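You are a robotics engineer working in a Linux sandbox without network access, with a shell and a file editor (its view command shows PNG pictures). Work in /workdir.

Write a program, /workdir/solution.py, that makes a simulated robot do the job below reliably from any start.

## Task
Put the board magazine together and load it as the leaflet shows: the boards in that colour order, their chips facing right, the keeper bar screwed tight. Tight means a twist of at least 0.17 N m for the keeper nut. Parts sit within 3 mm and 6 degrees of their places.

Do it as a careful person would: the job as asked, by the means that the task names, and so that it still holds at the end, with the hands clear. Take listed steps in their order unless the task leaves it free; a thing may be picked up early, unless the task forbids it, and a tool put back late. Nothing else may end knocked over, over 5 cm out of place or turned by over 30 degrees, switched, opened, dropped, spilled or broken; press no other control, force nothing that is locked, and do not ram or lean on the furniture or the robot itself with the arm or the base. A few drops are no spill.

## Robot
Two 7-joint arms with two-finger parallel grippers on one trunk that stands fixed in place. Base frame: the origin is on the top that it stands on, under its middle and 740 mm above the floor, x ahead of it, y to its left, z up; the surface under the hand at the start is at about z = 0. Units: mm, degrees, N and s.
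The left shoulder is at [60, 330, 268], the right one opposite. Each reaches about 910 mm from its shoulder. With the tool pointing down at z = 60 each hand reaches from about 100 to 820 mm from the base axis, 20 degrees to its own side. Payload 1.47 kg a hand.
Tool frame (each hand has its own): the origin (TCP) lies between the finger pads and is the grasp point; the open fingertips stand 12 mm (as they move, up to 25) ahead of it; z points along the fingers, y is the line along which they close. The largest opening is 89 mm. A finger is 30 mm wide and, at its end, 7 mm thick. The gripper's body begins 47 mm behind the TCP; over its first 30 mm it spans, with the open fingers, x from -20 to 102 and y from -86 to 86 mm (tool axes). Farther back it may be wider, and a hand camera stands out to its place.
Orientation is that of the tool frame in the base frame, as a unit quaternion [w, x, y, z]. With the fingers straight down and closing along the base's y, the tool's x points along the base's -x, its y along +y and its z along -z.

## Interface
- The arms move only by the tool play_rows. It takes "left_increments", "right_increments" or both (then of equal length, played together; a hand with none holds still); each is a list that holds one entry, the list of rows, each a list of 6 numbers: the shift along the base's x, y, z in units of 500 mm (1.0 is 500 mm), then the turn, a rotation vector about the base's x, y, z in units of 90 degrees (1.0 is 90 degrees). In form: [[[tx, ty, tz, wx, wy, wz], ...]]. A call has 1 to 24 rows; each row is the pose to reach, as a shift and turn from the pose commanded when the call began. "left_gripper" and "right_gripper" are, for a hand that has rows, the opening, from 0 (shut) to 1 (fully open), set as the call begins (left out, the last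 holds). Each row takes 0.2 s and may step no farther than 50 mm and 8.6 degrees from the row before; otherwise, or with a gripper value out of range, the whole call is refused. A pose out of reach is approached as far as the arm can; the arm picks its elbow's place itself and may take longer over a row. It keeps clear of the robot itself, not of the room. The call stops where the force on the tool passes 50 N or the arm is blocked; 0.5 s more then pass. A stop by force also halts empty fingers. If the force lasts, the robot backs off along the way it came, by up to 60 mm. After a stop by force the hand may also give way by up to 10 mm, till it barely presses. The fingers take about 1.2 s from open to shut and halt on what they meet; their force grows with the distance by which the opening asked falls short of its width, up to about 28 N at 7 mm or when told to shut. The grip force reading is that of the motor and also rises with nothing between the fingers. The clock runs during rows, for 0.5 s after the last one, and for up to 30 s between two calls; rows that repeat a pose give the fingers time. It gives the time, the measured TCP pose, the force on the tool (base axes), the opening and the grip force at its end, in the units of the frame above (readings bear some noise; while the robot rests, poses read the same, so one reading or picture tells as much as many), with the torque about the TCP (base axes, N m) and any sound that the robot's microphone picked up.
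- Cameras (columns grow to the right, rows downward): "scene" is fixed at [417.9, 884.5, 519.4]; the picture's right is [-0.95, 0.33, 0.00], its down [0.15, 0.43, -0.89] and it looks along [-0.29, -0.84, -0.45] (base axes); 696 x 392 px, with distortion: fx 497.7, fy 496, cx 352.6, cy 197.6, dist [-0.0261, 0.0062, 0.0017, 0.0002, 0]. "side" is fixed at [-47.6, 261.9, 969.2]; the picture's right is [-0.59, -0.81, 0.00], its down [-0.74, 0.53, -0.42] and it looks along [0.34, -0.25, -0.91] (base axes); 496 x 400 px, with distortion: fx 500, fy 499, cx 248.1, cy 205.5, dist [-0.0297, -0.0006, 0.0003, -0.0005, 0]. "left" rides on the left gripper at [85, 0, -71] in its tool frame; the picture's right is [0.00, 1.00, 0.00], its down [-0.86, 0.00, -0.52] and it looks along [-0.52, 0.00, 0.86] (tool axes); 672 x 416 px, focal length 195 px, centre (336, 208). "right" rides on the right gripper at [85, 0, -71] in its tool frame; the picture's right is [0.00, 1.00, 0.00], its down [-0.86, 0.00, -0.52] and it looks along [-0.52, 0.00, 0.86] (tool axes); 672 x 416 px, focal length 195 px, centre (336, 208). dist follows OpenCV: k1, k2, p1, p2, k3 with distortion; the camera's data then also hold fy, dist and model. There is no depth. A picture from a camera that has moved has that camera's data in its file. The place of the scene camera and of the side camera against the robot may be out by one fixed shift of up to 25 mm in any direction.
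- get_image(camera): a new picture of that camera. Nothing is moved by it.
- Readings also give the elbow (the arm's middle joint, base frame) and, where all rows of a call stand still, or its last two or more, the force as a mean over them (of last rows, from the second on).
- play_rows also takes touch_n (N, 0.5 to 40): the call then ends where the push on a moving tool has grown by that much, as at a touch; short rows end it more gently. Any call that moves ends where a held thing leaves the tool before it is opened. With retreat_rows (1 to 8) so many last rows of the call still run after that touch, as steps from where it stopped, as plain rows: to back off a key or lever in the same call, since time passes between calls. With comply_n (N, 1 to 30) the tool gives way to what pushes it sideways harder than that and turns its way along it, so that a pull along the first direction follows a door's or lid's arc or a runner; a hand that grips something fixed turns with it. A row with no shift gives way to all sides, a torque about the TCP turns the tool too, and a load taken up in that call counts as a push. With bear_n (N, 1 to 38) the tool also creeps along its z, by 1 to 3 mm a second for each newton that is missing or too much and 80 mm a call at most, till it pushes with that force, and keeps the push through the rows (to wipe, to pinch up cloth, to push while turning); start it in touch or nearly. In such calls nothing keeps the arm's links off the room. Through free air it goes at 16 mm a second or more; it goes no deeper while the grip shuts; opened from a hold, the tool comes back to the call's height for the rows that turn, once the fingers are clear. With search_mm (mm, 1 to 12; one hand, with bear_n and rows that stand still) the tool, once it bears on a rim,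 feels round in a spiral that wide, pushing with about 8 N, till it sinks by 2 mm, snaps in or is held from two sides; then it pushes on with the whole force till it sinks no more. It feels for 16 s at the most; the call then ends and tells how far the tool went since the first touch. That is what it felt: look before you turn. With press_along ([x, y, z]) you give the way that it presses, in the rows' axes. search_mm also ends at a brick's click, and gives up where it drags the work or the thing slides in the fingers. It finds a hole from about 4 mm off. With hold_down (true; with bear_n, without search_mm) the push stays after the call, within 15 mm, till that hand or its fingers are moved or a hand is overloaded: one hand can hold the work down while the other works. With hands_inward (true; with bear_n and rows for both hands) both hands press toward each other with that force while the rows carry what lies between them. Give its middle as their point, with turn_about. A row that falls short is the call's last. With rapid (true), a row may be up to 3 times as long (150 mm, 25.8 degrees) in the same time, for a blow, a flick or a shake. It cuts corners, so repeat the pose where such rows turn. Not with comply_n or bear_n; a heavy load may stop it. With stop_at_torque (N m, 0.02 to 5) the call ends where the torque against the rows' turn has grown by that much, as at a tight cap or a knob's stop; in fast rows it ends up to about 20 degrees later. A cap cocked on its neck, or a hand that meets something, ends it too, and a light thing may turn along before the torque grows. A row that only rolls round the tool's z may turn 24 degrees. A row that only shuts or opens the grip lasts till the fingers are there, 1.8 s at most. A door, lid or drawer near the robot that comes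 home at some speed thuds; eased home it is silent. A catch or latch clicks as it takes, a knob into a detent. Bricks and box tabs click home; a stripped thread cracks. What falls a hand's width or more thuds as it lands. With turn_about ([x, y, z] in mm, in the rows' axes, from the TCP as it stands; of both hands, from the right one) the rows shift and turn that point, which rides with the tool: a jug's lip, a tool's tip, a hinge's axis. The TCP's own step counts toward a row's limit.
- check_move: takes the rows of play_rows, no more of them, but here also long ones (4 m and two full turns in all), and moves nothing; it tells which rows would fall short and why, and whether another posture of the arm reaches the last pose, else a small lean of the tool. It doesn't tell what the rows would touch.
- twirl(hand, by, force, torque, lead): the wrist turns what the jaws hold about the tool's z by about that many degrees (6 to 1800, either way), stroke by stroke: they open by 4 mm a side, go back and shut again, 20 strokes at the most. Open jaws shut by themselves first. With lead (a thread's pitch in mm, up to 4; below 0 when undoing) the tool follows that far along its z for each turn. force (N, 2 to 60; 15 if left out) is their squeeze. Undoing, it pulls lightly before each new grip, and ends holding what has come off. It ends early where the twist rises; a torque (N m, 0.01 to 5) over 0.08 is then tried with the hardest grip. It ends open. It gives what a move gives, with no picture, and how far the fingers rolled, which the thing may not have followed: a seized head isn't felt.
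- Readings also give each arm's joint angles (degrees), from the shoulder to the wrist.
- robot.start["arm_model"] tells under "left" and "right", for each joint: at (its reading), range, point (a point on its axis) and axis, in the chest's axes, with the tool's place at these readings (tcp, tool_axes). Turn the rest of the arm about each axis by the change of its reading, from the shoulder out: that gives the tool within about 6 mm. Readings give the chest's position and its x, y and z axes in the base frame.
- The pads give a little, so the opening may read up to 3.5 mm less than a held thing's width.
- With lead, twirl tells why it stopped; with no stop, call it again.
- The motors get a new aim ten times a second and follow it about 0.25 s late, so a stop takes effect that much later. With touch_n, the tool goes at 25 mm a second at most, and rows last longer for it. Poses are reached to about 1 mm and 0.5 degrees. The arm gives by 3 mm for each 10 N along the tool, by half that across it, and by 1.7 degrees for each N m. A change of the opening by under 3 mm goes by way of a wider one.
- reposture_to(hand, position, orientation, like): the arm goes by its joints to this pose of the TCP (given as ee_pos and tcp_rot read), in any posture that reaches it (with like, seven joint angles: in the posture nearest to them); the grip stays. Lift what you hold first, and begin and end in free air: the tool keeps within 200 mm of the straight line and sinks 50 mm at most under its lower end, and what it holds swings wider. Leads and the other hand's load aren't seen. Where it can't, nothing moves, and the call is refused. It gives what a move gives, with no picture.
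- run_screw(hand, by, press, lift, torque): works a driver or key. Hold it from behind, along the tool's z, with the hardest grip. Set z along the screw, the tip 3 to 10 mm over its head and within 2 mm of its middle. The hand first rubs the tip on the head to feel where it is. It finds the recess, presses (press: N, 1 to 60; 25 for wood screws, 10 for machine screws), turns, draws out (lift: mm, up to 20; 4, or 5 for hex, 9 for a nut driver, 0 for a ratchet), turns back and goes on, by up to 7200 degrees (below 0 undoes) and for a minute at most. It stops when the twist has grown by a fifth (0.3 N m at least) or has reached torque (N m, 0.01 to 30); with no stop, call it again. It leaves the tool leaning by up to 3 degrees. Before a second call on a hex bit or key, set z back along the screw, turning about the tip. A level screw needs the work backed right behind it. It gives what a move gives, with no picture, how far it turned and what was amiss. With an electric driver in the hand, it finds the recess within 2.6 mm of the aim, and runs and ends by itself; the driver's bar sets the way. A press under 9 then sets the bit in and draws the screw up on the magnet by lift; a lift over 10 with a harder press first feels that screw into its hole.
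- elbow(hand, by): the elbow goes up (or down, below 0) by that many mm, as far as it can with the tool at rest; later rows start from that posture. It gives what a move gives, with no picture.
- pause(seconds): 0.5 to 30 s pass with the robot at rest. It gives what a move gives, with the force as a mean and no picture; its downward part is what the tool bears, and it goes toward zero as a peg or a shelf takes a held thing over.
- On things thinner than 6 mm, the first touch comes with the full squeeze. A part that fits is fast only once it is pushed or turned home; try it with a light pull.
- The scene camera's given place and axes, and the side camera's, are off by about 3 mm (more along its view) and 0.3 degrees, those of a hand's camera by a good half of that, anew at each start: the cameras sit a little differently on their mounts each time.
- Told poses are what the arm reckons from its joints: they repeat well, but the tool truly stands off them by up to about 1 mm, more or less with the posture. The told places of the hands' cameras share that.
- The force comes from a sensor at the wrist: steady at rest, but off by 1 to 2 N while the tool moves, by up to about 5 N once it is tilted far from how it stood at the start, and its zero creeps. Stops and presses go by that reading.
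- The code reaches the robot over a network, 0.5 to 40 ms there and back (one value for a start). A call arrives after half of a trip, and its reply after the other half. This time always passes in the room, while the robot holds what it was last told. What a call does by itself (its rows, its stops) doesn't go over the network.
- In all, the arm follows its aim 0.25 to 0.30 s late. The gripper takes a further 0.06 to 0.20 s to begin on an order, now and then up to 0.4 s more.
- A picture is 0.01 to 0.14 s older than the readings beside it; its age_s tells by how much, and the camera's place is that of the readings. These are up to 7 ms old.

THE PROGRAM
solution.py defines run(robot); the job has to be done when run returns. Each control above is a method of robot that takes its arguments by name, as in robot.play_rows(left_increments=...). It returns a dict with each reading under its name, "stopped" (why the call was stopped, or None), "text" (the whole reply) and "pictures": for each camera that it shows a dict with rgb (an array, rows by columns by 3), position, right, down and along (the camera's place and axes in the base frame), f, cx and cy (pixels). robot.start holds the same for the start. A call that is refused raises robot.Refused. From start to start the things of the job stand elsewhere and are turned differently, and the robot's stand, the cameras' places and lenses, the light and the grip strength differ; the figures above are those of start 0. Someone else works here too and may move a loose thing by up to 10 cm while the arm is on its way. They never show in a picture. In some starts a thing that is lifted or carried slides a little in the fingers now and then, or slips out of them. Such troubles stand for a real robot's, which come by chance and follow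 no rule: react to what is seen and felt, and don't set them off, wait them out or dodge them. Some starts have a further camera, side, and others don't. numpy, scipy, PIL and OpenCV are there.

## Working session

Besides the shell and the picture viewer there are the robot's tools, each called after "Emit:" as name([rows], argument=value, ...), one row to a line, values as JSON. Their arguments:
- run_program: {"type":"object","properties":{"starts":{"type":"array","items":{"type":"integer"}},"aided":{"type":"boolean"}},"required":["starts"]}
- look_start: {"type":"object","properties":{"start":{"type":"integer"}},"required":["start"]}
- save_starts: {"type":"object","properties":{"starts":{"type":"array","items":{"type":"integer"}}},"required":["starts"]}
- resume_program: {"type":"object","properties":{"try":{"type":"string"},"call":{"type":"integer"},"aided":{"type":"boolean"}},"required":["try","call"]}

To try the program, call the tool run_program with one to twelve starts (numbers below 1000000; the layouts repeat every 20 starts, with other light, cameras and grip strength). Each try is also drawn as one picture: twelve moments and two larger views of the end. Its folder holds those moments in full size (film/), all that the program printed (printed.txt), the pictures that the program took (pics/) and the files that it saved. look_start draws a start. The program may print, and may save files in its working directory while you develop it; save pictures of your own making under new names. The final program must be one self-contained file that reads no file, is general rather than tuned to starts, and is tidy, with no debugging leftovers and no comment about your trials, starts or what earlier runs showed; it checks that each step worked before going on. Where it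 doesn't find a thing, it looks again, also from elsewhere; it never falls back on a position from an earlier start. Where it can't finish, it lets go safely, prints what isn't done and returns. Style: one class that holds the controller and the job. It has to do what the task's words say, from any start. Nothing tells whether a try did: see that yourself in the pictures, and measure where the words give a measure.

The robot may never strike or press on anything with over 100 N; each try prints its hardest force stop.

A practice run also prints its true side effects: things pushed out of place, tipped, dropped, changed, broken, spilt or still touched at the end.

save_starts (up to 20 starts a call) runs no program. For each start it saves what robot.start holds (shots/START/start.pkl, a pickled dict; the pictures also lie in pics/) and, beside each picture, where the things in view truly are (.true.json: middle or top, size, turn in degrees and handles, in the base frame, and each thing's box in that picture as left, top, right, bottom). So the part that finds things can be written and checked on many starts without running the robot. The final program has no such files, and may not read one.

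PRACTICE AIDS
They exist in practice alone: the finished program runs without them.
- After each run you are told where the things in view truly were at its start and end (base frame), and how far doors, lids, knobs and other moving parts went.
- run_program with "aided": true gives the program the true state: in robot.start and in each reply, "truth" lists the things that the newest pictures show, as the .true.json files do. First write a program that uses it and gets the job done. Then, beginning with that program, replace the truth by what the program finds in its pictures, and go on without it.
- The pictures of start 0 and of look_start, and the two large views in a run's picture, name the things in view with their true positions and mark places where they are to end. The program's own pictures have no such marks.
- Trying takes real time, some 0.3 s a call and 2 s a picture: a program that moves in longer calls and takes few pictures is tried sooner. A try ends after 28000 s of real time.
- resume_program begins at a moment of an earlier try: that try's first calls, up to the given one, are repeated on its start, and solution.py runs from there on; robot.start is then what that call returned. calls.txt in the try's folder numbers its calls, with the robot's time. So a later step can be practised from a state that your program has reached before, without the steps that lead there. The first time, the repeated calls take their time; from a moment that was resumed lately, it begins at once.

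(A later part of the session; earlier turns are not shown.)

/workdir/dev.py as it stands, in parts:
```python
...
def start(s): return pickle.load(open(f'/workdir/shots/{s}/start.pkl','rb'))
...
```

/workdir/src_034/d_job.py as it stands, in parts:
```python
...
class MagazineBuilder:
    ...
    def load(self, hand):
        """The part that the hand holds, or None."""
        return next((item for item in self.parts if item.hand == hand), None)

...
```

```bash
cd /workdir; export OMP_NUM_THREADS=1 OPENBLAS_NUM_THREADS=1; python -c "
import pickle
s=pickle.load(open('shots/1/start.pkl','rb'))
print(s['arm_model']['right']['range'], s['arm_model']['left']['range'])"; for r in 264 269 276; do echo == $r; grep -nE -B4 -A3 "!! move" runs/034_start$r/log.txt | cut -c1-260; done; grep -c "!! move" runs/03[02]*/log.txt | grep -v ":0"
```

```text
[[-175.0, 175.0], [-116.0, 118.0], [-175.0, 175.0], [-3.0, 181.0], [-175.0, 175.0], [-95.0, 178.0], [-175.0, 175.0]] [[-175.0, 175.0], [-116.0, 118.0], [-175.0, 175.0], [-3.0, 181.0], [-175.0, 175.0], [-95.0, 178.0], [-175.0, 175.0]]
== 264
525-  963.4   116 park right
526-  973.0   116     r repos {'optional': True} [  92.8 -297.2  805.3] F [-0.6, 0.3, 1.2] op 38.0 [30, -35, 0, 78, 0, 72, 0]  
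527-  978.1   116     l play_  [ -71.9 -306.9   75.7] F [0.6, 0.7, -1.9] op 88.7 [41, 32, 32, 107, 11, 53, 95]  
528-  979.2   116     l play_  [-133.1 -336.    65.3] F [0.6, 0.5, -1.7] op 88.7 [49, 35, 32, 105, 9, 50, 102]  
529:  979.2   116 !! move the left arm did not get there: it fell short goal [-139.4 -338.4   63.8 -163.9  -43.9   36.3] at [-133.1 -336.    65.3 -163.9  -44.    36.5] [ 49.  35.  32. 105.   9.  50. 102.] [ 30. -35.   0.  78.  -0.  72.   0.] t: 979.2 left_ee_p
530-  979.2   116 LOCATE nut14
531-  979.2   117 park right
532-  980.7   117     l repos {'optional': True} [-133.1 -336.3   65.3] F [0.8, 0.7, -1.8] op 88.7 [75, 31, 3, 103, 29, 55, 89]  
--
538-  990.9   117   look 112 l True [ -89.8 -425.9  174.6] kit [234.8  120.83  -0.92   0.1    0.03   0.03]
539-  990.9   117 park right
540-  998.8   120     l play_  [ -67.5 -209.3  448.3] F [0.2, 1.7, -0.1] op 88.7 [60, -31, 6, 123, 23, 59, -110]  
541- 1001.4   120     l play_  [-154.8 -208.2  174.6] F [0.5, 1.2, 0.0] op 88.7 [72, -20, 17, 155, 18, 20, -136]  
542: 1001.4   120 !! move the left arm did not get there: it fell short goal [-164.6 -292.1  109.1   43.9  163.9  -36.3] at [-154.8 -208.2  174.6   44.2  164.   -36.1] [  72.  -20.   17.  155.   18.   20. -136.] [ 30. -35.   0.  78.  -0.  72.   0.] t: 1001.4 l
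543- 1001.4   120 LOCATE nut14
544- 1001.4   120 park right
545- 1008.0   122     l play_  [-180.3 -276.2  369.8] F [0.4, 1.1, -0.6] op 88.7 [51, -13, 29, 111, 25, 67, -31]  
546- 1012.9   122     l play_  [-112.  -338.4  235.7] F [0.1, 0.4, -1.5] op 88.7 [53, 22, 26, 91, 16, 75, 102]  
547- 1014.5   122     l play_  [-135.2 -338.3   73.2] F [0.2, 0.7, -1.8] op 88.7 [56, 33, 24, 104, 15, 52, 98]  
548: 1014.5   122 !! move the left arm did not get there: it fell short goal [-139.4 -338.4   63.8 -163.9  -43.9   36.3] at [-135.2 -338.3   73.2 -163.6  -43.9   36.6] [ 56.  33.  24. 104.  15.  52.  98.] [ 30. -35.   0.  78.  -0.  72.   0.] t: 1014.5 left_ee_
549- 1014.5   122 LOCATE nut14
550- 1014.5   122 park right
551- 1014.5   122     l repos {'optional': True} [-135.2 -338.3   73.2] F [0.2, 0.7, -1.8] op 88.7 [56, 33, 24, 104, 15, 52, 98] it found no way there; nothing moved 
== 269
499-  816.6   149   look 108 r True [-128.4   89.7  185.5] kit [234.58 120.84   0.28   0.14  -0.04   0.06]
500-  816.6   150   likeliest 1 1 [-117.5  135.3    9.8    0.1   -0.     0.1] lean 0 0.93 490
501-  818.9   150     r play_  [-124.1  110.2   45.8] F [-0.6, -0.3, 0.3] op 42.1 [-83, -27, 168, 118, -159, 9, 170]  
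502-  819.9   150     r play_ {'touch_n': 6} [-124.2  110.1   45.9] F [-0.4, -0.3, 0.2] op 42.1 [-83, -27, 168, 118, -159, 9, 170]  
503:  819.9   150 !! move the right arm did not get there: it fell short goal [-120.6  123.8   31.6 -115.2  -88.6  -47.7] at [-124.2  110.1   45.9 -115.3  -88.7  -47.5] [ -83.  -27.  168.  118. -159.    9.  170.] [ 27. -35.   1.  78.   2.  72.  -1.] t: 819.9 l
504-  819.9   167 take nut13 right cost 23.5 op 28.5 w 24 tip [0.  5.7 1.7] z [-0.   7.1 -7.1] x [-0.   7.1  7.1]
505-  819.9   167 park left
506-  843.0   168     r play_  [-92.   41.9 148.5] F [-0.3, -0.3, 0.0] op 38.1 [-68, 0, 146, 144, -33, 7, 25]  
--
513-  852.3   169   likeliest 1 1 [-117.7  135.4    9.8    0.1   -0.     0. ] lean 0 0.94 498
514-  854.7   169     r play_  [-117.9  110.4   41.5] F [-0.3, -0.5, 0.2] op 28.9 [-55, -33, 142, 123, 141, 21, -128]  
515-  856.8   169     r play_ {'touch_n': 6} [-117.8  123.3   29.2] F [-0.5, -0.2, 0.3] op 28.9 [-56, -37, 142, 120, 141, 22, -127]  
516-  857.9   169     r play_  [-117.6  123.4   29.4] F [-0.3, -0.3, 0.6] op 24.8 [-56, -37, 143, 120, 140, 22, -126]  
517:  858.7   169 !! move the right arm did not get there: it fell short goal [-117.6  123.4   54.4 -100.7 -101.2  -41.5] at [-117.9  123.4   33.5 -100.8 -101.1  -41.3] [ -56.  -36.  143.  120.  140.   21. -125.] [ 27. -35.   1.  78.   2.  72.  -1.] t: 858.7 l
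518-  858.7   169 park left
519-  863.2   169 park left
520-  875.1   170     l play_  [131.7 263.  409.1] F [-0.5, -0.6, -0.3] op 69.9 [5, -40, -16, 124, 3, 85, 31]  
== 276
264-  434.1    66   fit inspect 2 0.82 moved [ 0.3 -0.3  3.4  0.6 -0.7 -0.4] at [ 0.3 54.6 75.4  0.6 -0.7 -0. ]
265-  434.1    66 PRESS_HOME board10
266-  436.7    66     r play_  [  0.2  55.1 168.9] F [0.1, -0.1, -0.1] op 0.0 [66, 28, 2, 89, -1, 63, 68]  
267-  442.1    66     r play_ {'bear_n': 10} [  0.3  57.4 140.8] F [-1.0, -0.5, 10.4] op 0.0 [66, 30, 2, 91, -1, 59, 68]  
268:  443.9    66 !! move the right arm did not get there: it fell short goal [  0.   54.9 200.3 180.    0.6  -0. ] at [ -0.1  52.1 195.9 179.3   0.7  -0.1] [66. 26.  2. 87. -1. 68. 68.] [-34. -16.  -1. 145.  30.  88.  33.] t: 443.9 left_ee_pos: [307.2, 354.3,
269-  443.9    66 HOME board10 [0. 0. 0.] 0.0
270-  443.9    66 INSTALL board8 green goal [ 0.  76.9 72.   0.   0.   0.4]
271-  443.9    67 take board8 right cost 3.5 op 25 w 7 tip [ 0.  0. 25.] z [  0.    0.7 -10. ] x [10.  0.  0.]
runs/032_start244/log.txt:2
```

```bash
cd /workdir; sed -n 462,545p runs/034_start269/log.txt | cut -c1-250; cat runs/034_start269/printed.txt
```

```text
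  716.3   119     r play_  [ 48.5  14.1 434.1] F [-0.6, -0.6, 0.0] op 88.8 [47, -23, 14, 126, 18, 32, -11]  
  720.5   119     r play_  [-112.9   32.2  109.6] F [-0.1, -0.4, 0.2] op 88.8 [41, 6, 41, 145, 2, 6, 49]  
  722.0   119     r repos {'optional': True} [-112.3   32.7  110.1] F [-0.2, -0.3, 0.4] op 88.8 [76, 4, 8, 145, 17, 7, 38]  
  722.0   119   look 102 r True [-37.6  39.5 193. ] kit [233.92 120.64   0.02   0.02  -0.13  -0.03]
  727.5   119     r play_  [-113.2    6.6  163.2] F [-0.3, 0.0, 0.6] op 88.8 [77, -9, 6, 148, 15, 16, 160]  
  728.7   119     r play_  [-113.2    6.7  163.2] F [0.0, -0.3, 0.1] op 88.8 [76, -9, 7, 148, 13, 16, 161]  
  728.7   120   look 103 r True [-117.4 -101.   193.5] kit [235.62 120.84  -0.13  -0.07  -0.01   0.04]
  728.7   120 park left
  734.3   120     r play_  [-115.8   21.8  136. ] F [-0.2, -0.3, 0.3] op 88.8 [86, -2, -2, 146, 17, 11, 31]  
  739.0   120     r play_  [-112.6   32.1  109.6] F [-0.3, -0.2, 0.3] op 88.8 [80, 4, 5, 145, 18, 7, -83]  
  739.0   120   look 104 r True [-184.4   41.2  194.2] kit [234.74 121.09  -0.05   0.03   0.01   0.07]
  739.0   123   likeliest 3 14 [-117.6  135.1    9.8   -3.8    5.1  -82.5] lean 6 0.8 815
  739.0   123   likeliest 3 14 [-117.5  135.2    9.4    2.1   -3.    16.9] lean 4 0.79 812
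  739.0   125   likeliest 3 18 [-117.7  134.9    9.9    0.1    0.     0.4] lean 0 0.84 822
  739.0   125   likeliest 3 18 [-117.5  134.3   10.9   45.    -1.9   -4.6] lean 45 0.61 804
  739.0   126 park left
  749.7   126     r play_  [-117.7   88.8  109.6] F [-0.7, -0.3, 0.4] op 88.8 [102, 13, -16, 132, 26, 11, 32]  
  750.9   126     r play_  [-117.5   88.7  109.5] F [-0.2, -0.5, 0.1] op 88.8 [102, 13, -16, 132, 26, 11, 32]  
  752.0   126     r repos {'optional': True} [-117.4   88.5  109. ] F [-0.2, -0.4, 0.4] op 88.8 [86, 13, -1, 133, 14, 10, 42]  
  752.0   126   look 105 r True [-42.3  95.6 192.6] kit [233.93 120.47   0.13  -0.    -0.12  -0.04]
  752.0   126 park right
  762.0   126     r repos {'optional': True} [  94.8 -295.7  805.6] F [-0.3, -0.4, 0.1] op 88.8 [30, -35, 0, 78, 0, 72, 0]  
  767.5   126     l play_  [-118.3   63.5  163.5] F [-0.3, -0.4, -0.5] op 88.8 [62, -41, 14, 160, 2, 83, -50]  
  768.4   126     l play_  [-117.3   62.9  163.7] F [-0.2, -0.5, -0.7] op 88.8 [62, -41, 14, 160, 2, 83, -50]  
  768.4   127   look 106 l True [-161.2  -35.8  198.7] kit [235.02 121.08  -0.26  -0.02  -0.04   0.15]
  773.1   127     l play_  [-117.8   88.9  109.4] F [0.0, -0.5, -0.2] op 88.8 [80, -41, -6, 170, -10, 75, -128]  
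  773.1   127   look 107 l True [-193.    98.6  193.3] kit [235.48 120.68   0.04  -0.05   0.     0.17]
  773.1   130   likeliest 3 10 [-117.3  134.9    9.4    0.     4.3 -118.4] lean 4 0.83 991
  773.1   130   likeliest 3 10 [-117.3  134.7    9.7    9.4   -5.8  -98.8] lean 10 0.84 983
  773.1   131   likeliest 3 18 [-117.3  134.6    9.8    0.    -0.     0.2] lean 0 0.8 1000
  773.1   131   likeliest 3 18 [-117.1  134.3   10.9   44.9    0.2    0.5] lean 45 0.71 952
  773.1   131 locate gave None [-117.3  134.6    9.8    0.    -0.     0.2]
  773.1   149 take nut13 right cost 17.3 op 42 w 24 tip [1.5 5.5 4.2] z [ 1.8  6.8 -7.1] x [1.8 6.8 7.1]
  773.1   149 park left
  812.2   149     r play_  [143.   99.3 446.2] F [-0.5, -0.6, 0.6] op 42.1 [-17, -10, 76, 111, -86, 21, 96]  
  816.6   149     r play_  [-131.4   82.1   73.9] F [-0.3, -0.3, 0.2] op 42.1 [-78, -20, 163, 125, -154, 8, 166]  
  816.6   149   fit register 1 0.63 moved [ 0.8  0.4  0.3  0.1 -0.   0.1] at [ 0.8  0.4  0.3  0.1 -0.   0.1]
  816.6   149   look 108 r True [-128.4   89.7  185.5] kit [234.58 120.84   0.28   0.14  -0.04   0.06]
  816.6   150   likeliest 1 1 [-117.5  135.3    9.8    0.1   -0.     0.1] lean 0 0.93 490
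  818.9   150     r play_  [-124.1  110.2   45.8] F [-0.6, -0.3, 0.3] op 42.1 [-83, -27, 168, 118, -159, 9, 170]  
  819.9   150     r play_ {'touch_n': 6} [-124.2  110.1   45.9] F [-0.4, -0.3, 0.2] op 42.1 [-83, -27, 168, 118, -159, 9, 170]  
  819.9   150 !! move the right arm did not get there: it fell short goal [-120.6  123.8   31.6 -115.2  -88.6  -47.7] at [-124.2  110.1   45.9 -115.3  -88.7  -47.5] [ -83.  -27.  168.  118. -159.    9.  170.] [ 27. -35.   1.  78.   2.  72.  -1.] t: 8
  819.9   167 take nut13 right cost 23.5 op 28.5 w 24 tip [0.  5.7 1.7] z [-0.   7.1 -7.1] x [-0.   7.1  7.1]
  819.9   167 park left
  843.0   168     r play_  [-92.   41.9 148.5] F [-0.3, -0.3, 0.0] op 38.1 [-68, 0, 146, 144, -33, 7, 25]  
  844.9   168     r play_  [-69.9  39.8 154.9] F [-0.1, -0.4, -0.4] op 38.1 [-66, 1, 144, 145, -2, 6, -9]  
  844.9   168 park left
  850.1   168     r play_  [-92.   76.6 133.4] F [-0.4, -0.4, 0.4] op 38.1 [-58, -11, 142, 132, 114, 13, -110]  
  852.3   168     r play_  [-116.9   81.2   71.3] F [-0.5, -0.3, 0.1] op 38.1 [-52, -24, 139, 129, 140, 18, -131]  
  852.3   168   fit register 1 0.65 moved [0.3 0.2 0.1 0.1 0.1 0. ] at [0.3 0.2 0.1 0.1 0.1 0. ]
  852.3   168   look 109 r True [-115.4   89.2  183.1] kit [234.14 120.72   0.07   0.09   0.06   0.04]
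  852.3   169   likeliest 1 1 [-117.7  135.4    9.8    0.1   -0.     0. ] lean 0 0.94 498
  854.7   169     r play_  [-117.9  110.4   41.5] F [-0.3, -0.5, 0.2] op 28.9 [-55, -33, 142, 123, 141, 21, -128]  
  856.8   169     r play_ {'touch_n': 6} [-117.8  123.3   29.2] F [-0.5, -0.2, 0.3] op 28.9 [-56, -37, 142, 120, 141, 22, -127]  
  857.9   169     r play_  [-117.6  123.4   29.4] F [-0.3, -0.3, 0.6] op 24.8 [-56, -37, 143, 120, 140, 22, -126]  
  858.7   169 !! move the right arm did not get there: it fell short goal [-117.6  123.4   54.4 -100.7 -101.2  -41.5] at [-117.9  123.4   33.5 -100.8 -101.1  -41.3] [ -56.  -36.  143.  120.  140.   21. -125.] [ 27. -35.   1.  78.   2.  72.  -1.] t: 8
  858.7   169 park left
  863.2   169 park left
  875.1   170     l play_  [131.7 263.  409.1] F [-0.5, -0.6, -0.3] op 69.9 [5, -40, -16, 124, 3, 85, 31]  
  879.5   170     l play_  [-22.1 251.7 211.2] F [-0.3, -0.5, 0.4] op 69.9 [-23, -49, -36, 161, 12, 90, 55]  
  881.0   170     l repos {'optional': True} [-21.4 252.1 211.1] F [-0.6, 0.0, 0.7] op 69.9 [-63, -39, 1, 159, 27, 100, 32]  
  881.0   170   look 110 l True [-40.2 363.4 197.1] kit [235.49 120.22   0.34  -0.01  -0.05   0.1 ]
  881.0   170   look 111 r True [  4.6 118.  303.6] kit [233.28 122.15   0.08  -0.1   -0.05   0.02]
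  881.0   170   fit <genexpr> 2 0.81 moved [-0.  -0.7 -1.   0.  -0.3 -0. ] at [  1.6 120.5 171.6   0.6  -0.2  29.8]
  881.0   170   fit <genexpr> 2 0.66 moved [ 0.  -0.9 -1.  -4.  -0.3  0. ] at [  1.7 120.3 171.6  -3.3  -1.2  29.8]
  881.0   170   fit <genexpr> 2 0.51 moved [ 0.1 -2.  -1.   3.3 -0.2  0. ] at [  2.2 119.6 173.9 -54.8 -14.8  27.4]
  881.0   171   fit <genexpr> 2 0.6 moved [-0.1 -0.5  0.1  8.3  0.3  0. ] at [  1.3 120.8 173.1 -30.6  -7.9  28.9]
  881.0   171   fit <genexpr> 2 0.74 moved [-0.  -0.7 -1.  13.9 -0.2  0. ] at [  1.7 120.3 171.9  -5.4  -1.7  29.8]
  881.0   171   fit <genexpr> 2 0.77 moved [-0.  -0.4 -0.7 -7.9 -0.1 -0.1] at [  1.3 121.  171.8  12.3   3.1  29.6]
  881.0   171   fit <genexpr> 2 0.77 moved [ -0.   -0.4  -0.3 -24.9  -0.1  -0. ] at [  1.3 121.  172.1  15.3   3.9  29.5]
  881.0   171   fit <genexpr> 2 0.53 moved [ 0.1  0.9 -0.4 -6.5 -0.2  0. ] at [  0.9 121.8 173.2  52.7  13.8  27.5]
  881.0   171   fit <genexpr> 2 0.59 moved [ 0.1  1.   1.4 -0.8 -0.1  0. ] at [  1.8 120.3 171.2 173.6  46.1   0. ]
  883.3   171   look 112 l True [-40.5 363.5 196.9] kit [235.49 120.21   0.41   0.01  -0.05   0.11]
  883.3   171   look 113 r True [  3.6 122.3 288.6] kit [233.53 122.44   0.08  -0.1   -0.08   0.06]
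  883.3   171   fit <genexpr> 2 0.88 moved [-0.1  0.2  0.1 -0.1  0.1 -0. ] at [  0.1 123.7 156.3   0.1   0.2  30.2]
  883.3   171   fit <genexpr> 2 0.93 moved [-0.1  0.2  0.  -0.4  0.1  0. ] at [  0.1 123.7 156.3  -0.2   0.1  30.2]
  883.3   172   fit <genexpr> 2 0.52 moved [-0.2 -2.   0.4  8.6 -0.1  0. ] at [  0.5 123.  158.2 -50.  -13.5  28.5]
  883.3   172   fit <genexpr> 2 0.63 moved [-0.3 -0.3  1.1  6.8  0.2  0.1] at [ -0.2 123.8 157.3 -32.3  -8.5  29.6]
  883.3   172   fit <genexpr> 2 0.85 moved [-0.2  0.1 -0.1 17.6 -0.  -0. ] at [  0.2 123.6 156.1  -2.2  -0.6  30.3]
  883.3   172   fit <genexpr> 2 0.87 moved [-0.1  0.7 -0.2 -4.  -0.6 -0. ] at [ -0.2 124.2 156.3  16.    3.8  29.8]
  883.3   172   fit <genexpr> 2 0.83 moved [ -0.2   0.6  -0.4 -22.   -0.7   0.1] at [ -0.2 124.2 156.3  17.9   4.2  29.6]
  883.3   172   fit <genexpr> 2 0.54 moved [ 0.   1.8 -0.9 -6.5 -0.2  0. ] at [ -0.5 125.1 157.4  52.4  14.   27.6]
  883.3   172   fit <genexpr> 2 0.66 moved [-0.1 -0.2  0.2  1.3 -0.3  0. ] at [   0.1  123.7  156.1 -172.5  -46.6    2. ]
  885.4   172 lower drop 0 hold change [-0.1 -0.4 -1.2  0.1 -0.2 -0. ]
the leaflet shows green, green, blue, red, green, blue, blue, red
the keeper nut is not where it was; trying again
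the right arm did not get there: it fell short; trying again
the right arm did not get there: it fell short; trying again
the magazine is built, loaded and screwed tight
```

```bash
cd /workdir; sed -n 515,580p runs/034_start264/log.txt | cut -c1-250; cat runs/034_start264/printed.txt
```

```text
  960.2   115     l play_  [167.5 208.3 280.4] F [0.5, 1.3, -0.5] op 69.7 [11, -12, -20, 120, 13, 90, 20]  
  962.1   115     l play_  [ 84.1 222.8 199.5] F [0.1, 1.4, -1.4] op 69.7 [4, -6, -26, 132, 19, 95, 24]  
  963.4   115     l repos {'optional': True} [ 84.2 222.6 199.5] F [0.2, 1.8, -1.3] op 69.7 [-21, -5, -2, 132, 20, 96, 22]  
  963.4   116   look 109 l True [155.6 306.  185.7] kit [233.6  119.4    0.5    0.01   0.02  -0.03]
  963.4   116   look 110 r True [ 86.9 140.8 283.5] kit [234.55 120.08  -0.2   -0.08  -0.07   0.09]
  963.4   116   fit inspect 2 0.6 moved [-0.3  0.3 -1.4  0.2 -0.2 -0. ] at [ -0.3 123.8 133.6   0.2  -0.2  -0. ]
  963.4   116 tighten gave None [ -0.3 123.8 133.6   0.2  -0.2  -0. ]
  963.4   116 TIGHTEN nut14
  963.4   116 INSTALL nut14  goal [   0.  -123.5  141.     0.     0.     0. ]
  963.4   116 LOCATE nut14
  963.4   116 park right
  973.0   116     r repos {'optional': True} [  92.8 -297.2  805.3] F [-0.6, 0.3, 1.2] op 38.0 [30, -35, 0, 78, 0, 72, 0]  
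  978.1   116     l play_  [ -71.9 -306.9   75.7] F [0.6, 0.7, -1.9] op 88.7 [41, 32, 32, 107, 11, 53, 95]  
  979.2   116     l play_  [-133.1 -336.    65.3] F [0.6, 0.5, -1.7] op 88.7 [49, 35, 32, 105, 9, 50, 102]  
  979.2   116 !! move the left arm did not get there: it fell short goal [-139.4 -338.4   63.8 -163.9  -43.9   36.3] at [-133.1 -336.    65.3 -163.9  -44.    36.5] [ 49.  35.  32. 105.   9.  50. 102.] [ 30. -35.   0.  78.  -0.  72.   0.] t: 979.2 lef
  979.2   116 LOCATE nut14
  979.2   117 park right
  980.7   117     l repos {'optional': True} [-133.1 -336.3   65.3] F [0.8, 0.7, -1.8] op 88.7 [75, 31, 3, 103, 29, 55, 89]  
  983.9   117     l play_  [-164.7 -291.7  109.3] F [0.2, 1.6, 0.1] op 88.7 [95, 6, -5, 142, 7, 7, 113]  
  983.9   117   look 111 l True [ -90.4 -225.1  156.7] kit [234.24 119.92  -0.23   0.04  -0.     0.09]
  983.9   117 park right
  989.2   117     l play_  [-119.2 -334.3  102.3] F [0.1, 0.6, -1.1] op 88.7 [64, 26, 15, 107, 17, 52, -7]  
  990.9   117     l play_  [-118.2 -338.4  108.5] F [0.4, 0.5, -1.3] op 88.7 [60, 29, 19, 102, 18, 58, -24]  
  990.9   117   look 112 l True [ -89.8 -425.9  174.6] kit [234.8  120.83  -0.92   0.1    0.03   0.03]
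  990.9   117 park right
  998.8   120     l play_  [ -67.5 -209.3  448.3] F [0.2, 1.7, -0.1] op 88.7 [60, -31, 6, 123, 23, 59, -110]  
 1001.4   120     l play_  [-154.8 -208.2  174.6] F [0.5, 1.2, 0.0] op 88.7 [72, -20, 17, 155, 18, 20, -136]  
 1001.4   120 !! move the left arm did not get there: it fell short goal [-164.6 -292.1  109.1   43.9  163.9  -36.3] at [-154.8 -208.2  174.6   44.2  164.   -36.1] [  72.  -20.   17.  155.   18.   20. -136.] [ 30. -35.   0.  78.  -0.  72.   0.] t: 10
 1001.4   120 LOCATE nut14
 1001.4   120 park right
 1008.0   122     l play_  [-180.3 -276.2  369.8] F [0.4, 1.1, -0.6] op 88.7 [51, -13, 29, 111, 25, 67, -31]  
 1012.9   122     l play_  [-112.  -338.4  235.7] F [0.1, 0.4, -1.5] op 88.7 [53, 22, 26, 91, 16, 75, 102]  
 1014.5   122     l play_  [-135.2 -338.3   73.2] F [0.2, 0.7, -1.8] op 88.7 [56, 33, 24, 104, 15, 52, 98]  
 1014.5   122 !! move the left arm did not get there: it fell short goal [-139.4 -338.4   63.8 -163.9  -43.9   36.3] at [-135.2 -338.3   73.2 -163.6  -43.9   36.6] [ 56.  33.  24. 104.  15.  52.  98.] [ 30. -35.   0.  78.  -0.  72.   0.] t: 1014.5 le
 1014.5   122 LOCATE nut14
 1014.5   122 park right
 1014.5   122     l repos {'optional': True} [-135.2 -338.3   73.2] F [0.2, 0.7, -1.8] op 88.7 [56, 33, 24, 104, 15, 52, 98] it found no way there; nothing moved 
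 1017.0   122     l play_  [-117.4 -338.1  109.1] F [0.2, 0.3, -1.8] op 88.7 [55, 30, 24, 102, 15, 57, 98]  
 1018.2   122     l repos {'optional': True} [-117.5 -337.7  109.3] F [0.4, 0.5, -1.7] op 88.7 [73, 28, 3, 101, 27, 60, 90]  
 1018.2   122   look 113 l True [ -18.1 -295.1  141.6] kit [233.18 119.62  -0.49   0.09   0.01   0.06]
 1018.2   122 park left
 1026.3   122     l repos {'optional': True} [ 93.8  57.7 806.7] F [-0.3, 1.2, -0.4] op 88.7 [30, -35, 0, 78, 0, 72, 0]  
 1032.2   122     r play_  [  56.  -136.7  489. ] F [-0.1, -0.1, 0.7] op 88.7 [55, -34, -1, 114, -1, 72, -63]  
 1037.1   122     r play_  [-132.2 -217.9  169.2] F [-0.5, 0.5, 0.4] op 88.7 [84, -32, -3, 154, -3, 72, -131]  
 1039.4   122     r play_  [-164.9 -291.9  108.9] F [-0.3, 0.8, 0.4] op 88.7 [91, -31, -4, 165, -3, 71, -150]  
 1039.4   123   look 114 r True [-207.8 -329.1  204.2] kit [233.82 120.1   -0.51   0.05   0.02   0.16]
 1039.4   123 park left
 1044.1   123     r play_  [-164.3 -266.5  163.6] F [-0.6, 0.9, 0.6] op 88.7 [75, -32, 12, 156, 4, 81, -68]  
 1044.1   123   look 115 r True [-237.9 -199.8  208.5] kit [233.62 121.08   0.13  -0.01   0.04   0.11]
 1044.1   126   likeliest 3 14 [-164.9 -337.8   10.2    0.9    0.7    0.9] lean 1 0.84 990
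 1044.1   126   likeliest 3 14 [-164.9 -338.1   10.1  -16.1   -4.4  -72.5] lean 16 0.83 993
 1044.1   128   likeliest 3 18 [-164.9 -337.8   10.2    0.     0.1   -1.5] lean 0 0.86 989
 1044.1   128   likeliest 3 18 [-164.7 -337.6   11.1   15.6   57.6  139.6] lean 45 0.6 928
 1044.1   128 locate gave None [-164.9 -337.8   10.2    0.     0.1   -1.5]
 1044.1   141 take nut14 right cost 10.0 op 42 w 24 tip [ 0.   0.  -1.5] z [-1.4 -4.8 -8.7] x [ 2.4  8.3 -5. ]
 1044.1   141 park left
 1066.0   141     r play_  [-152.9 -297.1   82.1] F [-0.5, 0.8, 0.4] op 41.6 [56, -22, 24, 164, 11, 68, -4]  
 1067.2   141     r repos {'optional': True} [-153.  -297.1   82.2] F [-0.6, 0.8, 0.4] op 41.6 [77, -21, 2, 164, 3, 67, 3]  
 1067.2   141   look 116 r True [-122.7 -191.7  100.8] kit [233.69 120.03  -0.23   0.06  -0.04   0.15]
 1067.2   141   likeliest 1 1 [-164.7 -337.7   10.2   -0.1    0.1   -1.4] lean 0 0.79 316
 1069.4   141     r play_  [-158.1 -317.2   46.1] F [-0.5, 0.6, 0.5] op 41.6 [77, -18, 3, 170, 4, 58, 2]  
 1071.5   141     r play_ {'touch_n': 6} [-161.6 -325.4   30.4] F [-0.4, 0.8, 0.6] op 41.6 [77, -15, 3, 172, 5, 54, 2]  
 1072.8   141     r play_  [-161.6 -325.3   30.5] F [-0.6, 0.7, 0.7] op 24.5 [77, -15, 3, 172, 5, 54, 2]  
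 1074.2   142 park left
 1088.9   142     l play_  [101.3  -6.  381.2] F [0.2, 1.8, 0.1] op 69.7 [23, -43, -3, 138, 32, 68, 48]  
 1092.3   142     l play_  [ 22.3   4.3 211.3] F [0.1, 2.2, -0.1] op 69.7 [17, -47, -4, 168, 50, 65, 70]  
the leaflet shows green, green, blue, red, green, blue, blue, red
the left arm did not get there: it fell short; trying again
the left arm did not get there: it fell short; trying again
the left arm did not get there: it fell short; trying again
the magazine is built, loaded and screwed tight
```

```bash
cd /workdir; cat mkres.py; echo ------; cat x_t.py; echo ------; cat plan.py; echo ------; cat mock.py; cat mockall.sh; tail -30 runs/034_start261/calls.txt
```

```text
# mkres.py RUN time : writes x_state.py, which restores the builder as it was at the last view before that time
from dev import *
from dev import _RUNS
run=sys.argv[1]; t=float(sys.argv[2]); load(run,0); D=[d for d in _RUNS[run] if d['t']<=t+.05]; last=D[-1]
L=lambda a: None if a is None else np.round(a,5).tolist()
kit={h:[d for d in D if d['hand']==h][-1] for h in HANDS}
S=start(int(run.split('start')[1])%20)
calls=[l.split() for l in open(f'runs/{run}/calls.txt')]
open('x_state.py','w').write(f'''

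def restore(self):
    self.parts=[]
    try: self.overview=None; self.take_stock()
    except TypeError: del self.overview
    self.kit={{h:squared(np.array(k)) for h,k in { {h:L(d['kit']) for h,d in kit.items()} }.items()}}
    self.whites={ {h:[white_of(dict(rgb=cv2.imdecode(x['rgb'],1))).tolist() for x in D if x['hand']==h][:3] for h in HANDS} }
    self.sightings={{h:[self.kit[h]] for h in HANDS}}
    self.mount={{h:squared(np.array(k)) for h,k in { {h:L(inverse(d['told'])@d['kit']@d['pose']) for h,d in kit.items()} }.items()}}
    self.leaflet=LEAFLET.copy(); self.leaflet['box']={L(last['leaflet']['box'])}; self.order='green green blue red green blue blue red'.split()
    for it,(c,p) in zip(self.parts,{[(p[1],L(p[2])) for p in last['parts']]}):
        it.pose=None if p is None else squared(np.array(p)); it.sure=p is not None
        if c: it.colour,it.solids=c,board_solids(c)
''')
print(last['t'],[ (i,untwist(p[2]).round().tolist()) for i,p in enumerate(last['parts']) if p[2] is not None and i in map(int,sys.argv[3:])])
------

def _job(self):
    restore(self)
    for it in self.parts[:12]: it.goal = it.pose
    self.install(self.bar)
MagazineBuilder.do_job=_job
------
from dev import *
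class R:
    class Refused(Exception): pass
def builder(S):
    r=R(); r.start=dict(start(S)); b=MagazineBuilder(r)
    for h in HANDS: b.kit[h]=shift(*origin(S))
    try: b.overview=lambda h: (_ for _ in ()).throw(StopIteration); b.take_stock()
    except (StopIteration,RuntimeError): pass
    for bd in b.boards: bd.solids=board_solids('red')
    lf=[t for t in truth(S) if 'leaf' in t['name']]
    L=shift(*(lf[0]['centre'][:2]-origin(S)[:2]),4)@turn(z=lf[0]['yaw']+90)@shift(x=-96.5) if lf else shift(215,20,4)
    b.leaflet=placed(L,LEAFLET)
    return b
def show(b,it,hands=HANDS):
    out=''
    for h in hands:
        p=b.choose_grasp(it,steadied(it),[h])
        if p is None: out+=f' {h[0]}: none'.ljust(44); continue
        T=steadied(it)@p.grasp.pose; j=b.reach(h,T); s=b.choose_seat(it,h,p.grasp,inverse(p.grasp.pose),0)
        out+=f" {h[0]}: {p.cost:4.1f} op{p.opening:.0f} lean{lean_of(T@DOWN):.0f} J4 {j[3] if j is not None else 0:.0f} drop {s.drop if s else '-'} sc {s.cost if s else 0:.1f}".ljust(44)
    return out
if __name__=='__main__':
    seen=set()
    for S in range(20):
        o=tuple(origin(S).round()[:2])
        if o in seen: continue
        seen.add(o); b=builder(S); print('layout',S,o)
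        for w in b.walls: print('  wall ',show(b,w)); w.pose=w.goal
        for p,s in zip(b.plates,SIDES): p.goal=b.across_walls(s*PLATE_Y,64); print('  plate',show(b,p)); p.pose=p.goal
        for i,g in zip((6,2,7,3,4,0,5,1),(3,2,1,0,4,5,6,7)): p=b.boards[i]; p.goal=b.across_walls(GROOVES[g],72); (g in(0,)) and print('  board',show(b,p)); p.pose=p.goal
        print('  bar  ',show(b,b.bar))
------
import sys,pickle,time,glob,numpy as np,cv2
from truth import truth
S=int(sys.argv[1]); SLIPS=dict(x.split(':') for x in sys.argv[2:])   # liftnumber:mode
G={'LOGNAME':f'm/log{S}.txt','VIEWNAME':f'm/views{S}.pkl'}
exec(compile(''.join(open(f).read() for f in sorted(glob.glob('src/[a-z]_*.py')))+open('debug_tail.py').read(),'_core.py','exec'),G); globals().update({k:v for k,v in G.items() if not k.startswith('__')})

import os; rng=np.random.default_rng(int(os.environ.get('SEED',S)))
NUTS={0:[(55,450),(100,-4)],1:[(34,207),(152,-248)],2:[(396,-268),(463,398)],3:[(346,349),(459,-249)],4:[(70,-218),(164,488,44)],5:[(38,-127),(135,59)],6:[(174,-312),(533,275)],7:[(79,-234),(235,512)],8:[(151,-66),(282,524)],9:[(121,199),(176,-234)],10:[(382,442),(403,-27)],11:[(176,-14),(553,373)],12:[(180,464),(218,-278)],13:[(150,461),(214,-296)],14:[(155,-243),(243,463)],15:[(320,-248,45),(408,281)],16:[(93,87),(218,442)],17:[(106,83),(147,451)],18:[(97,195),(265,-207)],19:[(262,534),(278,-290)]}
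class Mock:
    class Refused(Exception): pass
    def __init__(s):
        st=pickle.load(open(f'shots/{S}/start.pkl','rb')); s.st=st; s.t=0
        b=[t for t in truth(S) if t['name']=='keeper bar'][0]['centre']; s.K=K=shift(b[0]-88,b[1])
        lf=[t for t in truth(S) if 'leaf' in t['name']]
        L=shift(*lf[0]['centre'][:2],4)@turn(z=lf[0]['yaw']+90)@shift(x=-96.5) if lf else K@shift(215,20,4)
        plan=L@turn(y=-60)@shift(PLAN_HEIGHT,PLAN_Y)@np.diag([PLAN_SCALE,PLAN_SCALE,1,1])
        cols=dict(r='red',g='green',b='blue')
        s.decor=placed(plan,joined(solid(56,138,(0,.1),'steel'),*(placed(shift(y=q*STUD_Y),solid(12,12,(0,.3),'red',True)) for q in SIDES),*(solid(30,(y-3.5,y+3.5),(0,.2),cols[c]) for y,c in zip(GROOVES,'ggbrgbbr')),solid(11,135,(0,.25),'bright')))
        s.fixed=joined(placed(K,joined(KIT,KIT_FITTINGS)),placed(L,LEAFLET))
        P=[]
        for x,y,c in [(46,-200,'green'),(46,-280,'green'),(126,-280,'blue'),(126,-200,'red'),(126,280,'green'),(46,280,'blue'),(126,200,'blue'),(46,200,'red')]:
            P.append(part(BOARD,board_solids(c),K@shift(x,y,8)@turn(x=4)@shift(z=44)))
        for q in SIDES: P.append(part(PLATE,plate_solids(),K@shift(-36,q*225,30)@turn(z=90)))
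        for q in SIDES: P.append(part(WALL,wall_solids(),K@shift(146+16.5*q,0,8)@turn(z=-90*q)@turn(x=rng.uniform(3,6))@shift(z=36)))
        P.append(part(BAR,bar_solids(),K@shift(88,0,20)@turn(z=90)))
        for n in NUTS[S]:
            p=moved(inverse(K),(n[0],n[1],0)); on=-69<p[0]<181 and abs(p[1])<360
            T=shift(n[0],n[1],18 if on else 10)
            if len(n)>2: T=shift(n[0],n[1],11.4)@turn(z=rng.uniform(0,360))@turn(x=45)
            P.append(part(NUT,nut_solids(),T))
        s.P=P; s.arm={h:arm_model(st,h) for h in HANDS}; s.j={h:np.array(st[h+'_joint angles']) for h in HANDS}
        s.cmd={h:forward(s.arm[h],s.j[h])[0] for h in HANDS}; s.op={h:88.8 for h in HANDS}; s.hold={h:None for h in HANDS}
        s.mount={h:twist(rng.normal(size=6)*[1,1.2,2,.12,.12,.12]) for h in HANDS}; s.lifts=0; s.slip=None; s.said=set()
        s.start={**st,**s.read()}
    def tool(s,h): return forward(s.arm[h],s.j[h])[0]
    def read(s,stop=None):
        r={'t':s.t,'stopped':stop,'text':''}
        for h in HANDS:
            T=s.tool(h); q=Rotation.from_matrix(T[:3,:3]).as_quat()
            r.update({h+'_ee_pos':T[:3,3].round(1),h+'_tcp_rot':np.roll(q,1).round(3),h+'_opening':round(s.op[h],1),h+'_joint angles':s.j[h].round(1),h+'_contact_force':[0,0,0]})
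        return r
    def body(s,h): return joined(placed(s.tool(h),hand_solids(s.op[h])),arm_solids(s.arm[h],s.j[h])[2:][::-1])
    def stand(s): return joined(STAND,*(arm_solids(s.arm[h],s.j[h])[:2] for h in HANDS))
    def say(s,*a):
        if a[:3] not in s.said: s.said.add(a[:3]); print('  MOCK',round(s.t),*a); G['_log']('MOCK',*a)
    def collide(s,h):
        held=s.hold[h] and s.hold[h][0]
        B=s.body(h)
        for nm,o in [('fixed',s.fixed),('other',s.body(OTHER[h]))]+[(p.kind.name+str(i),placed(p.pose,p.solids)) for i,p in enumerate(s.P) if p is not held]:
            c=clearance(B,o,1)
            if c<-1: s.say('hand',h,nm,round(c,1),s.tool(h)[:3,3]-s.K[:3,3])
        if clearance(B[:-1],s.stand(),1)<-1: s.say('hand',h,'stand')
    def play_rows(s,**k):
        h='left' if 'left_increments' in k else 'right'; rows=np.array(k[h+'_increments'][0])*[500,500,500,90,90,90]
        assert 1<=len(rows)<=24
        poses=[stepped(s.cmd[h],r) for r in rows]
        for a,b in zip([s.cmd[h]]+poses,poses):
            d=step_between(a,b)
            if length(d[:3])>50 or length(d[3:])>8.6: raise s.Refused(f'step {d}')
        if h+'_gripper' in k: assert 0<=k[h+'_gripper']<=1; s.setgrip(h,k[h+'_gripper']*88.8)
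        if 'bear_n' in k: s.say('bear',h,s.t); poses=[]
        stop=None
        for n,T in enumerate(poses):
            s.t+=.2; s.cmd[h]=T
            j=follow(s.arm[h],stepped(T,rng.normal(size=6)*[.3,.3,.3,.1,.1,.1]*(n==len(poses)-1)),s.j[h],15,limit=0)
            if j is None: s.say('unreachable',h,s.t,T[:3,3],s.j[h]); s.cmd[h]=s.tool(h); break
            s.j[h]=j
            if s.hold[h]:
                p=s.hold[h][0]; p.pose=s.tool(h)@s.hold[h][1]
                if s.slip and p.pose[2,3]>p.source[2,3]+40: s.drop(h,p)
                if not s.hold[h]: stop='the held thing left the tool'; s.cmd[h]=s.tool(h); break
            s.collide(h)
            if 'touch_n' in k and s.hold[h] and p.kind is NUT and p.pose[2,3]<141.3 and abs(abs((inverse(s.K)@p.pose)[1,3])-STUD_Y)<2 and p.pose[2,3]>130: stop='touch'; s.cmd[h]=s.tool(h); break
        s.t+=.5
        return s.read(stop)
    def check_move(s,**k):
        rows=list(k.values())[0][0]; assert 1<=len(rows)<=24
        return {'text':'left hand would fall short: row 3' if rng.random()<float(os.environ.get('VETO',.1)) else 'every row is in reach'}
    def drop(s,h,p):
        mode=s.slip; s.slip=None
        if mode=='slide': s.hold[h]=(p,s.hold[h][1]@shift(2,0,-6)@turn(y=5)); return
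        if mode=='swing': s.hold[h]=(p,shift(z=18)@turn(y=25*np.sign(s.hold[h][1][0,3]))@shift(z=-18)@s.hold[h][1]); return
        s.hold[h]=None; s.op[h]=0
        if mode=='back': p.pose=p.source; return
        if mode in('rim','up'): p.pose=shift(*p.source[:2,3]+(10,10),p.source[2,3]+(2 if mode=='rim' else -6))@turn(z=rng.uniform(0,360))@turn(x=90 if mode=='rim' else 180); return
        others=joined(s.fixed,s.stand(),*(placed(q.pose,q.solids) for q in s.P if q is not p))
        while True:
            R=turn(z=rng.uniform(0,360))@turn(x=0 if p.kind in (BAR,NUT) else rng.choice([90,-90]))
            xy=p.pose[:2,3]+rng.normal(size=2)*70
            for z in np.arange(60,0,-.5):
                if clearance(placed(shift(*xy,z)@R,p.solids),others,1)<0: break
            if z<30: p.pose=shift(*xy,z+.5)@R; break
        s.say('dropped',p.kind.name,s.t,untwist(inverse(s.K)@p.pose))
    def setgrip(s,h,mm):
        T=s.tool(h)
        if s.hold[h]:
            if mm>s.op[h]:
                p=s.hold[h][0]; s.hold[h]=None; s.op[h]=mm
                if s.hold[OTHER[h]] and s.hold[OTHER[h]][0] is p: return
                L=inverse(s.K)@p.pose; z={'wall':50,'end plate':64,'board':72,'keeper bar':121,'keeper nut':141}[p.kind.name]
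                G['_log']('MOCK released',p.kind.name,untwist(L))
                if abs(L[1,3])>150:
                    z={'wall':44,'end plate':30,'board':52,'keeper bar':20,'keeper nut':30}[p.kind.name]
                    if p.kind is NUT:
                        le=lean_of(L); to=0 if le<30 else 45 if le<70 else 90 if le<110 else 180; ax=unit(np.cross(Z,L[:3,2])); z={0:30,45:31.4,90:32,180:24}[to]
                        p.pose=stepped(p.pose,np.r_[0,0,0,ax*(to-le)])
                p.pose=shift(z=z-L[2,3])@p.pose
            return
        if mm<s.op[h]:
            probe=placed(T,solid(15,s.op[h]/2,(-10,fingertip(s.op[h]*.8)))) 
            for p in s.P:
                if clearance(probe,placed(p.pose,p.solids),1)<0 and mm<1:
                    H=inverse(T)@steadied(p)
                    if p.kind.thin and abs(H[1,1])>.9: H[1,3]=(1.5*H[1,1] if p.kind is WALL else 0)
                    if p.kind is NUT: w=24; H[1,3]=0
                    else:
                        ax=np.abs(H[1,:3]).argmax(); w={0:2*p.kind.half[0],2:2*p.kind.half[2],1:{'wall':7,'end plate':4,'board':7,'keeper bar':23}[p.kind.name]}[ax]
                    s.hold[h]=(p,H); s.op[h]=w; p.source=p.pose; p.pose=T@H; s.lifts+=1; s.slip=SLIPS.get(str(s.lifts)); G['_log']('MOCK gripped',p.kind.name,H[:3,3],s.lifts); return
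        s.op[h]=mm
    def reposture_to(s,hand,position,orientation,like):
        s.j[hand]=follow(s.arm[hand],s.tool(hand),like,limit=0); s.cmd[hand]=s.tool(hand); s.t+=2.5; return s.read()
    def twirl(s,hand,**k):
        T=s.tool(hand); p=min((p for p in s.P if p.kind is NUT),key=lambda p:length((p.pose-T)[:3,3]))
        G['_log']('MOCK twirl',(inverse(T)@p.pose)[:3,3]); p.pose=shift(*p.pose[:2,3],135); s.t+=165
        return s.read('the twist at the wrist rose to the torque asked for')
    def get_image(s,camera):
        told=s.tool(camera)@CAMERA; v=SimpleNamespace(pose=told@s.mount[camera],focal=195.,centre=np.array([335.5,207.5]))
        R=joined(s.stand(),*map(s.body,HANDS)); R['paint']='paper'
        sizes=length(R['box'][:,:3,:3],axis=1); R['paint'][np.sort(sizes,1)[:,1]<17]='black'
        scene=joined(s.fixed,s.decor,R,*(placed(p.pose,p.solids) for p in s.P))
        rr,cc=np.mgrid[:416,:672]; rays=rays_through(v,np.column_stack([cc.ravel(),rr.ravel()])).reshape(416,672,3)
        depth=np.full((416,672),np.inf); im=np.zeros((416,672,3),np.float32)+PAINT['room']
        for i in range(len(scene)):
            px,d=project(v,moved(scene['box'][i],EDGES[False][:,:2].reshape(-1,3)))
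            if d.max()<1: continue
            lo,hi=np.clip([px.min(0),px.max(0)+2],0,(672,416)).astype(int)
            sl=np.s_[lo[1]:hi[1],lo[0]:hi[0]]; r=rays[sl]
            if not r.size: continue
            t=cast(v.pose[:3,3],r.reshape(-1,3),scene[i:i+1])[0].reshape(r.shape[:2])
            m=t<depth[sl]; depth[sl][m]=t[m]; im[sl][m]=PAINT[scene['paint'][i]]
        im=cv2.GaussianBlur(im,(0,0),.7)+rng.normal(size=im.shape)*2
        return {'pictures':{camera:dict(rgb=np.clip(im,0,255).astype(np.uint8),position=told[:3,3],right=told[:3,0],down=told[:3,1],along=told[:3,2],f=195.,cx=336.,cy=208.)}}
m=Mock(); t=time.time(); G['run'](m); print(S,'sim',round(m.t),'real',round(time.time()-t),'pictures',len(G['_VIEWS']))
#!/bin/bash
# mockall.sh "args1" "args2" ...
cd /workdir; export OMP_NUM_THREADS=1 OPENBLAS_NUM_THREADS=1
printf '%s\n' "$@" | xargs -P2 -I{} sh -c 'python3 mock.py {} 2>&1 | grep -v -E "leaflet shows|hand (left|right) wall1[01] -[123]" | grep -v -E "hand (left|right) fixed -1" | uniq -c | sed -E "s/ +/ /g" | cut -c1-200 > "m/out_$(echo {} | tr " :" "__").txt"'
507 1041.3 s play_rows
508 1050.9 s reposture_to
509 1050.9 s check_move
510 1053.6 s play_rows
511 1053.6 s get_image
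512 1055.9 s play_rows
513 1058.0 s play_rows
514 1059.4 s play_rows
515 1060.7 s play_rows
516 1060.9 s check_move
517 1064.3 s play_rows
518 1074.7 s check_move
519 1079.6 s play_rows
520 1084.6 s play_rows
521 1085.5 s play_rows
522 1085.5 s get_image
523 1085.7 s get_image
524 1087.8 s play_rows
525 1087.8 s get_image
526 1088.0 s get_image
527 1089.8 s play_rows
528 1092.0 s play_rows
529 1092.9 s play_rows
530 1094.5 s play_rows
531 1094.5 s get_image
532 1094.7 s get_image
533 1096.5 s check_move
534 1101.5 s play_rows
535 1102.2 s play_rows
536 1103.4 s reposture_to
```

```bash
cd /workdir; cat ed.py; grep -n "park(\|travel(\|free_at(" src/*.py
```

```text
class Ed:
    def __init__(s,p): s.p='/workdir/'+p; s.s=open(s.p).read()
    def rep(s,a,b):
        assert s.s.count(a)==1,(s.s.count(a),a); s.s=s.s.replace(a,b); return s
    def span(s,a,b,new):
        i=s.s.index(a); j=s.s.index(b,i+1); s.s=s.s[:i]+new+s.s[j:]; return s
    def save(s): open(s.p,'w').write(s.s)
src/d_job.py:179:    def free_at(self, hand, pose, around, margin):
src/d_job.py:237:    def travel(self, hand, goal, opening=None, make_room=True, in_one=False):
src/d_job.py:245:            self.park(other)
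src/d_job.py:248:                self.park(parked)
src/d_job.py:253:                return self.travel(hand, goal, opening, make_room, True)
src/d_job.py:260:    def park(self, hand):
src/d_job.py:264:            self.travel(hand, pose, make_room=False)
src/d_job.py:320:            self.travel(hand, inverse(self.kit[hand]) @ pose, FULL_OPENING)
src/d_job.py:323:        self.park(hand)
src/d_job.py:345:                self.travel(last, best.pose, FULL_OPENING)
src/d_job.py:364:            if self.free_at(hand, pose, around, 22):
src/d_job.py:367:                    self.travel(hand, pose, 70, False)
src/d_job.py:369:        self.park(hand)
src/d_job.py:522:        self.travel(hand, steadied(item) @ grasp.pose @ shift(z=-HOVER), max(plan.opening, grasp.width + 14))
src/d_job.py:598:        self.travel(hand, shift(z=40) @ plan.tool, 0)
src/d_job.py:636:            if self.free_at(giver, tool, around, 30) and self.choose_grasp(item, pose, [taker], joints):
src/d_job.py:646:        self.travel(giver, meeting)
src/d_job.py:745:            self.travel(hand, shift(z=kind.stroke + 25) @ seat.goal @ inverse(item.hold))
src/d_job.py:775:            self.travel(hand, shift(z=error_of(item)[0][2] + 25) @ tool, 0)
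src/d_job.py:791:                    self.free_at(hand, shift(z=z) @ rest @ tool, around, 12) for z in (30, 90)):
src/d_job.py:792:                self.travel(hand, shift(z=30) @ rest @ tool)
src/d_job.py:834:        self.park(OTHER[hand])
src/d_job.py:835:        self.travel(hand, on_stud @ shift(z=-HOVER), 38)
src/d_job.py:884:            self.travel(hand, pose, FULL_OPENING)
src/d_job.py:943:        self.park(hand)
```

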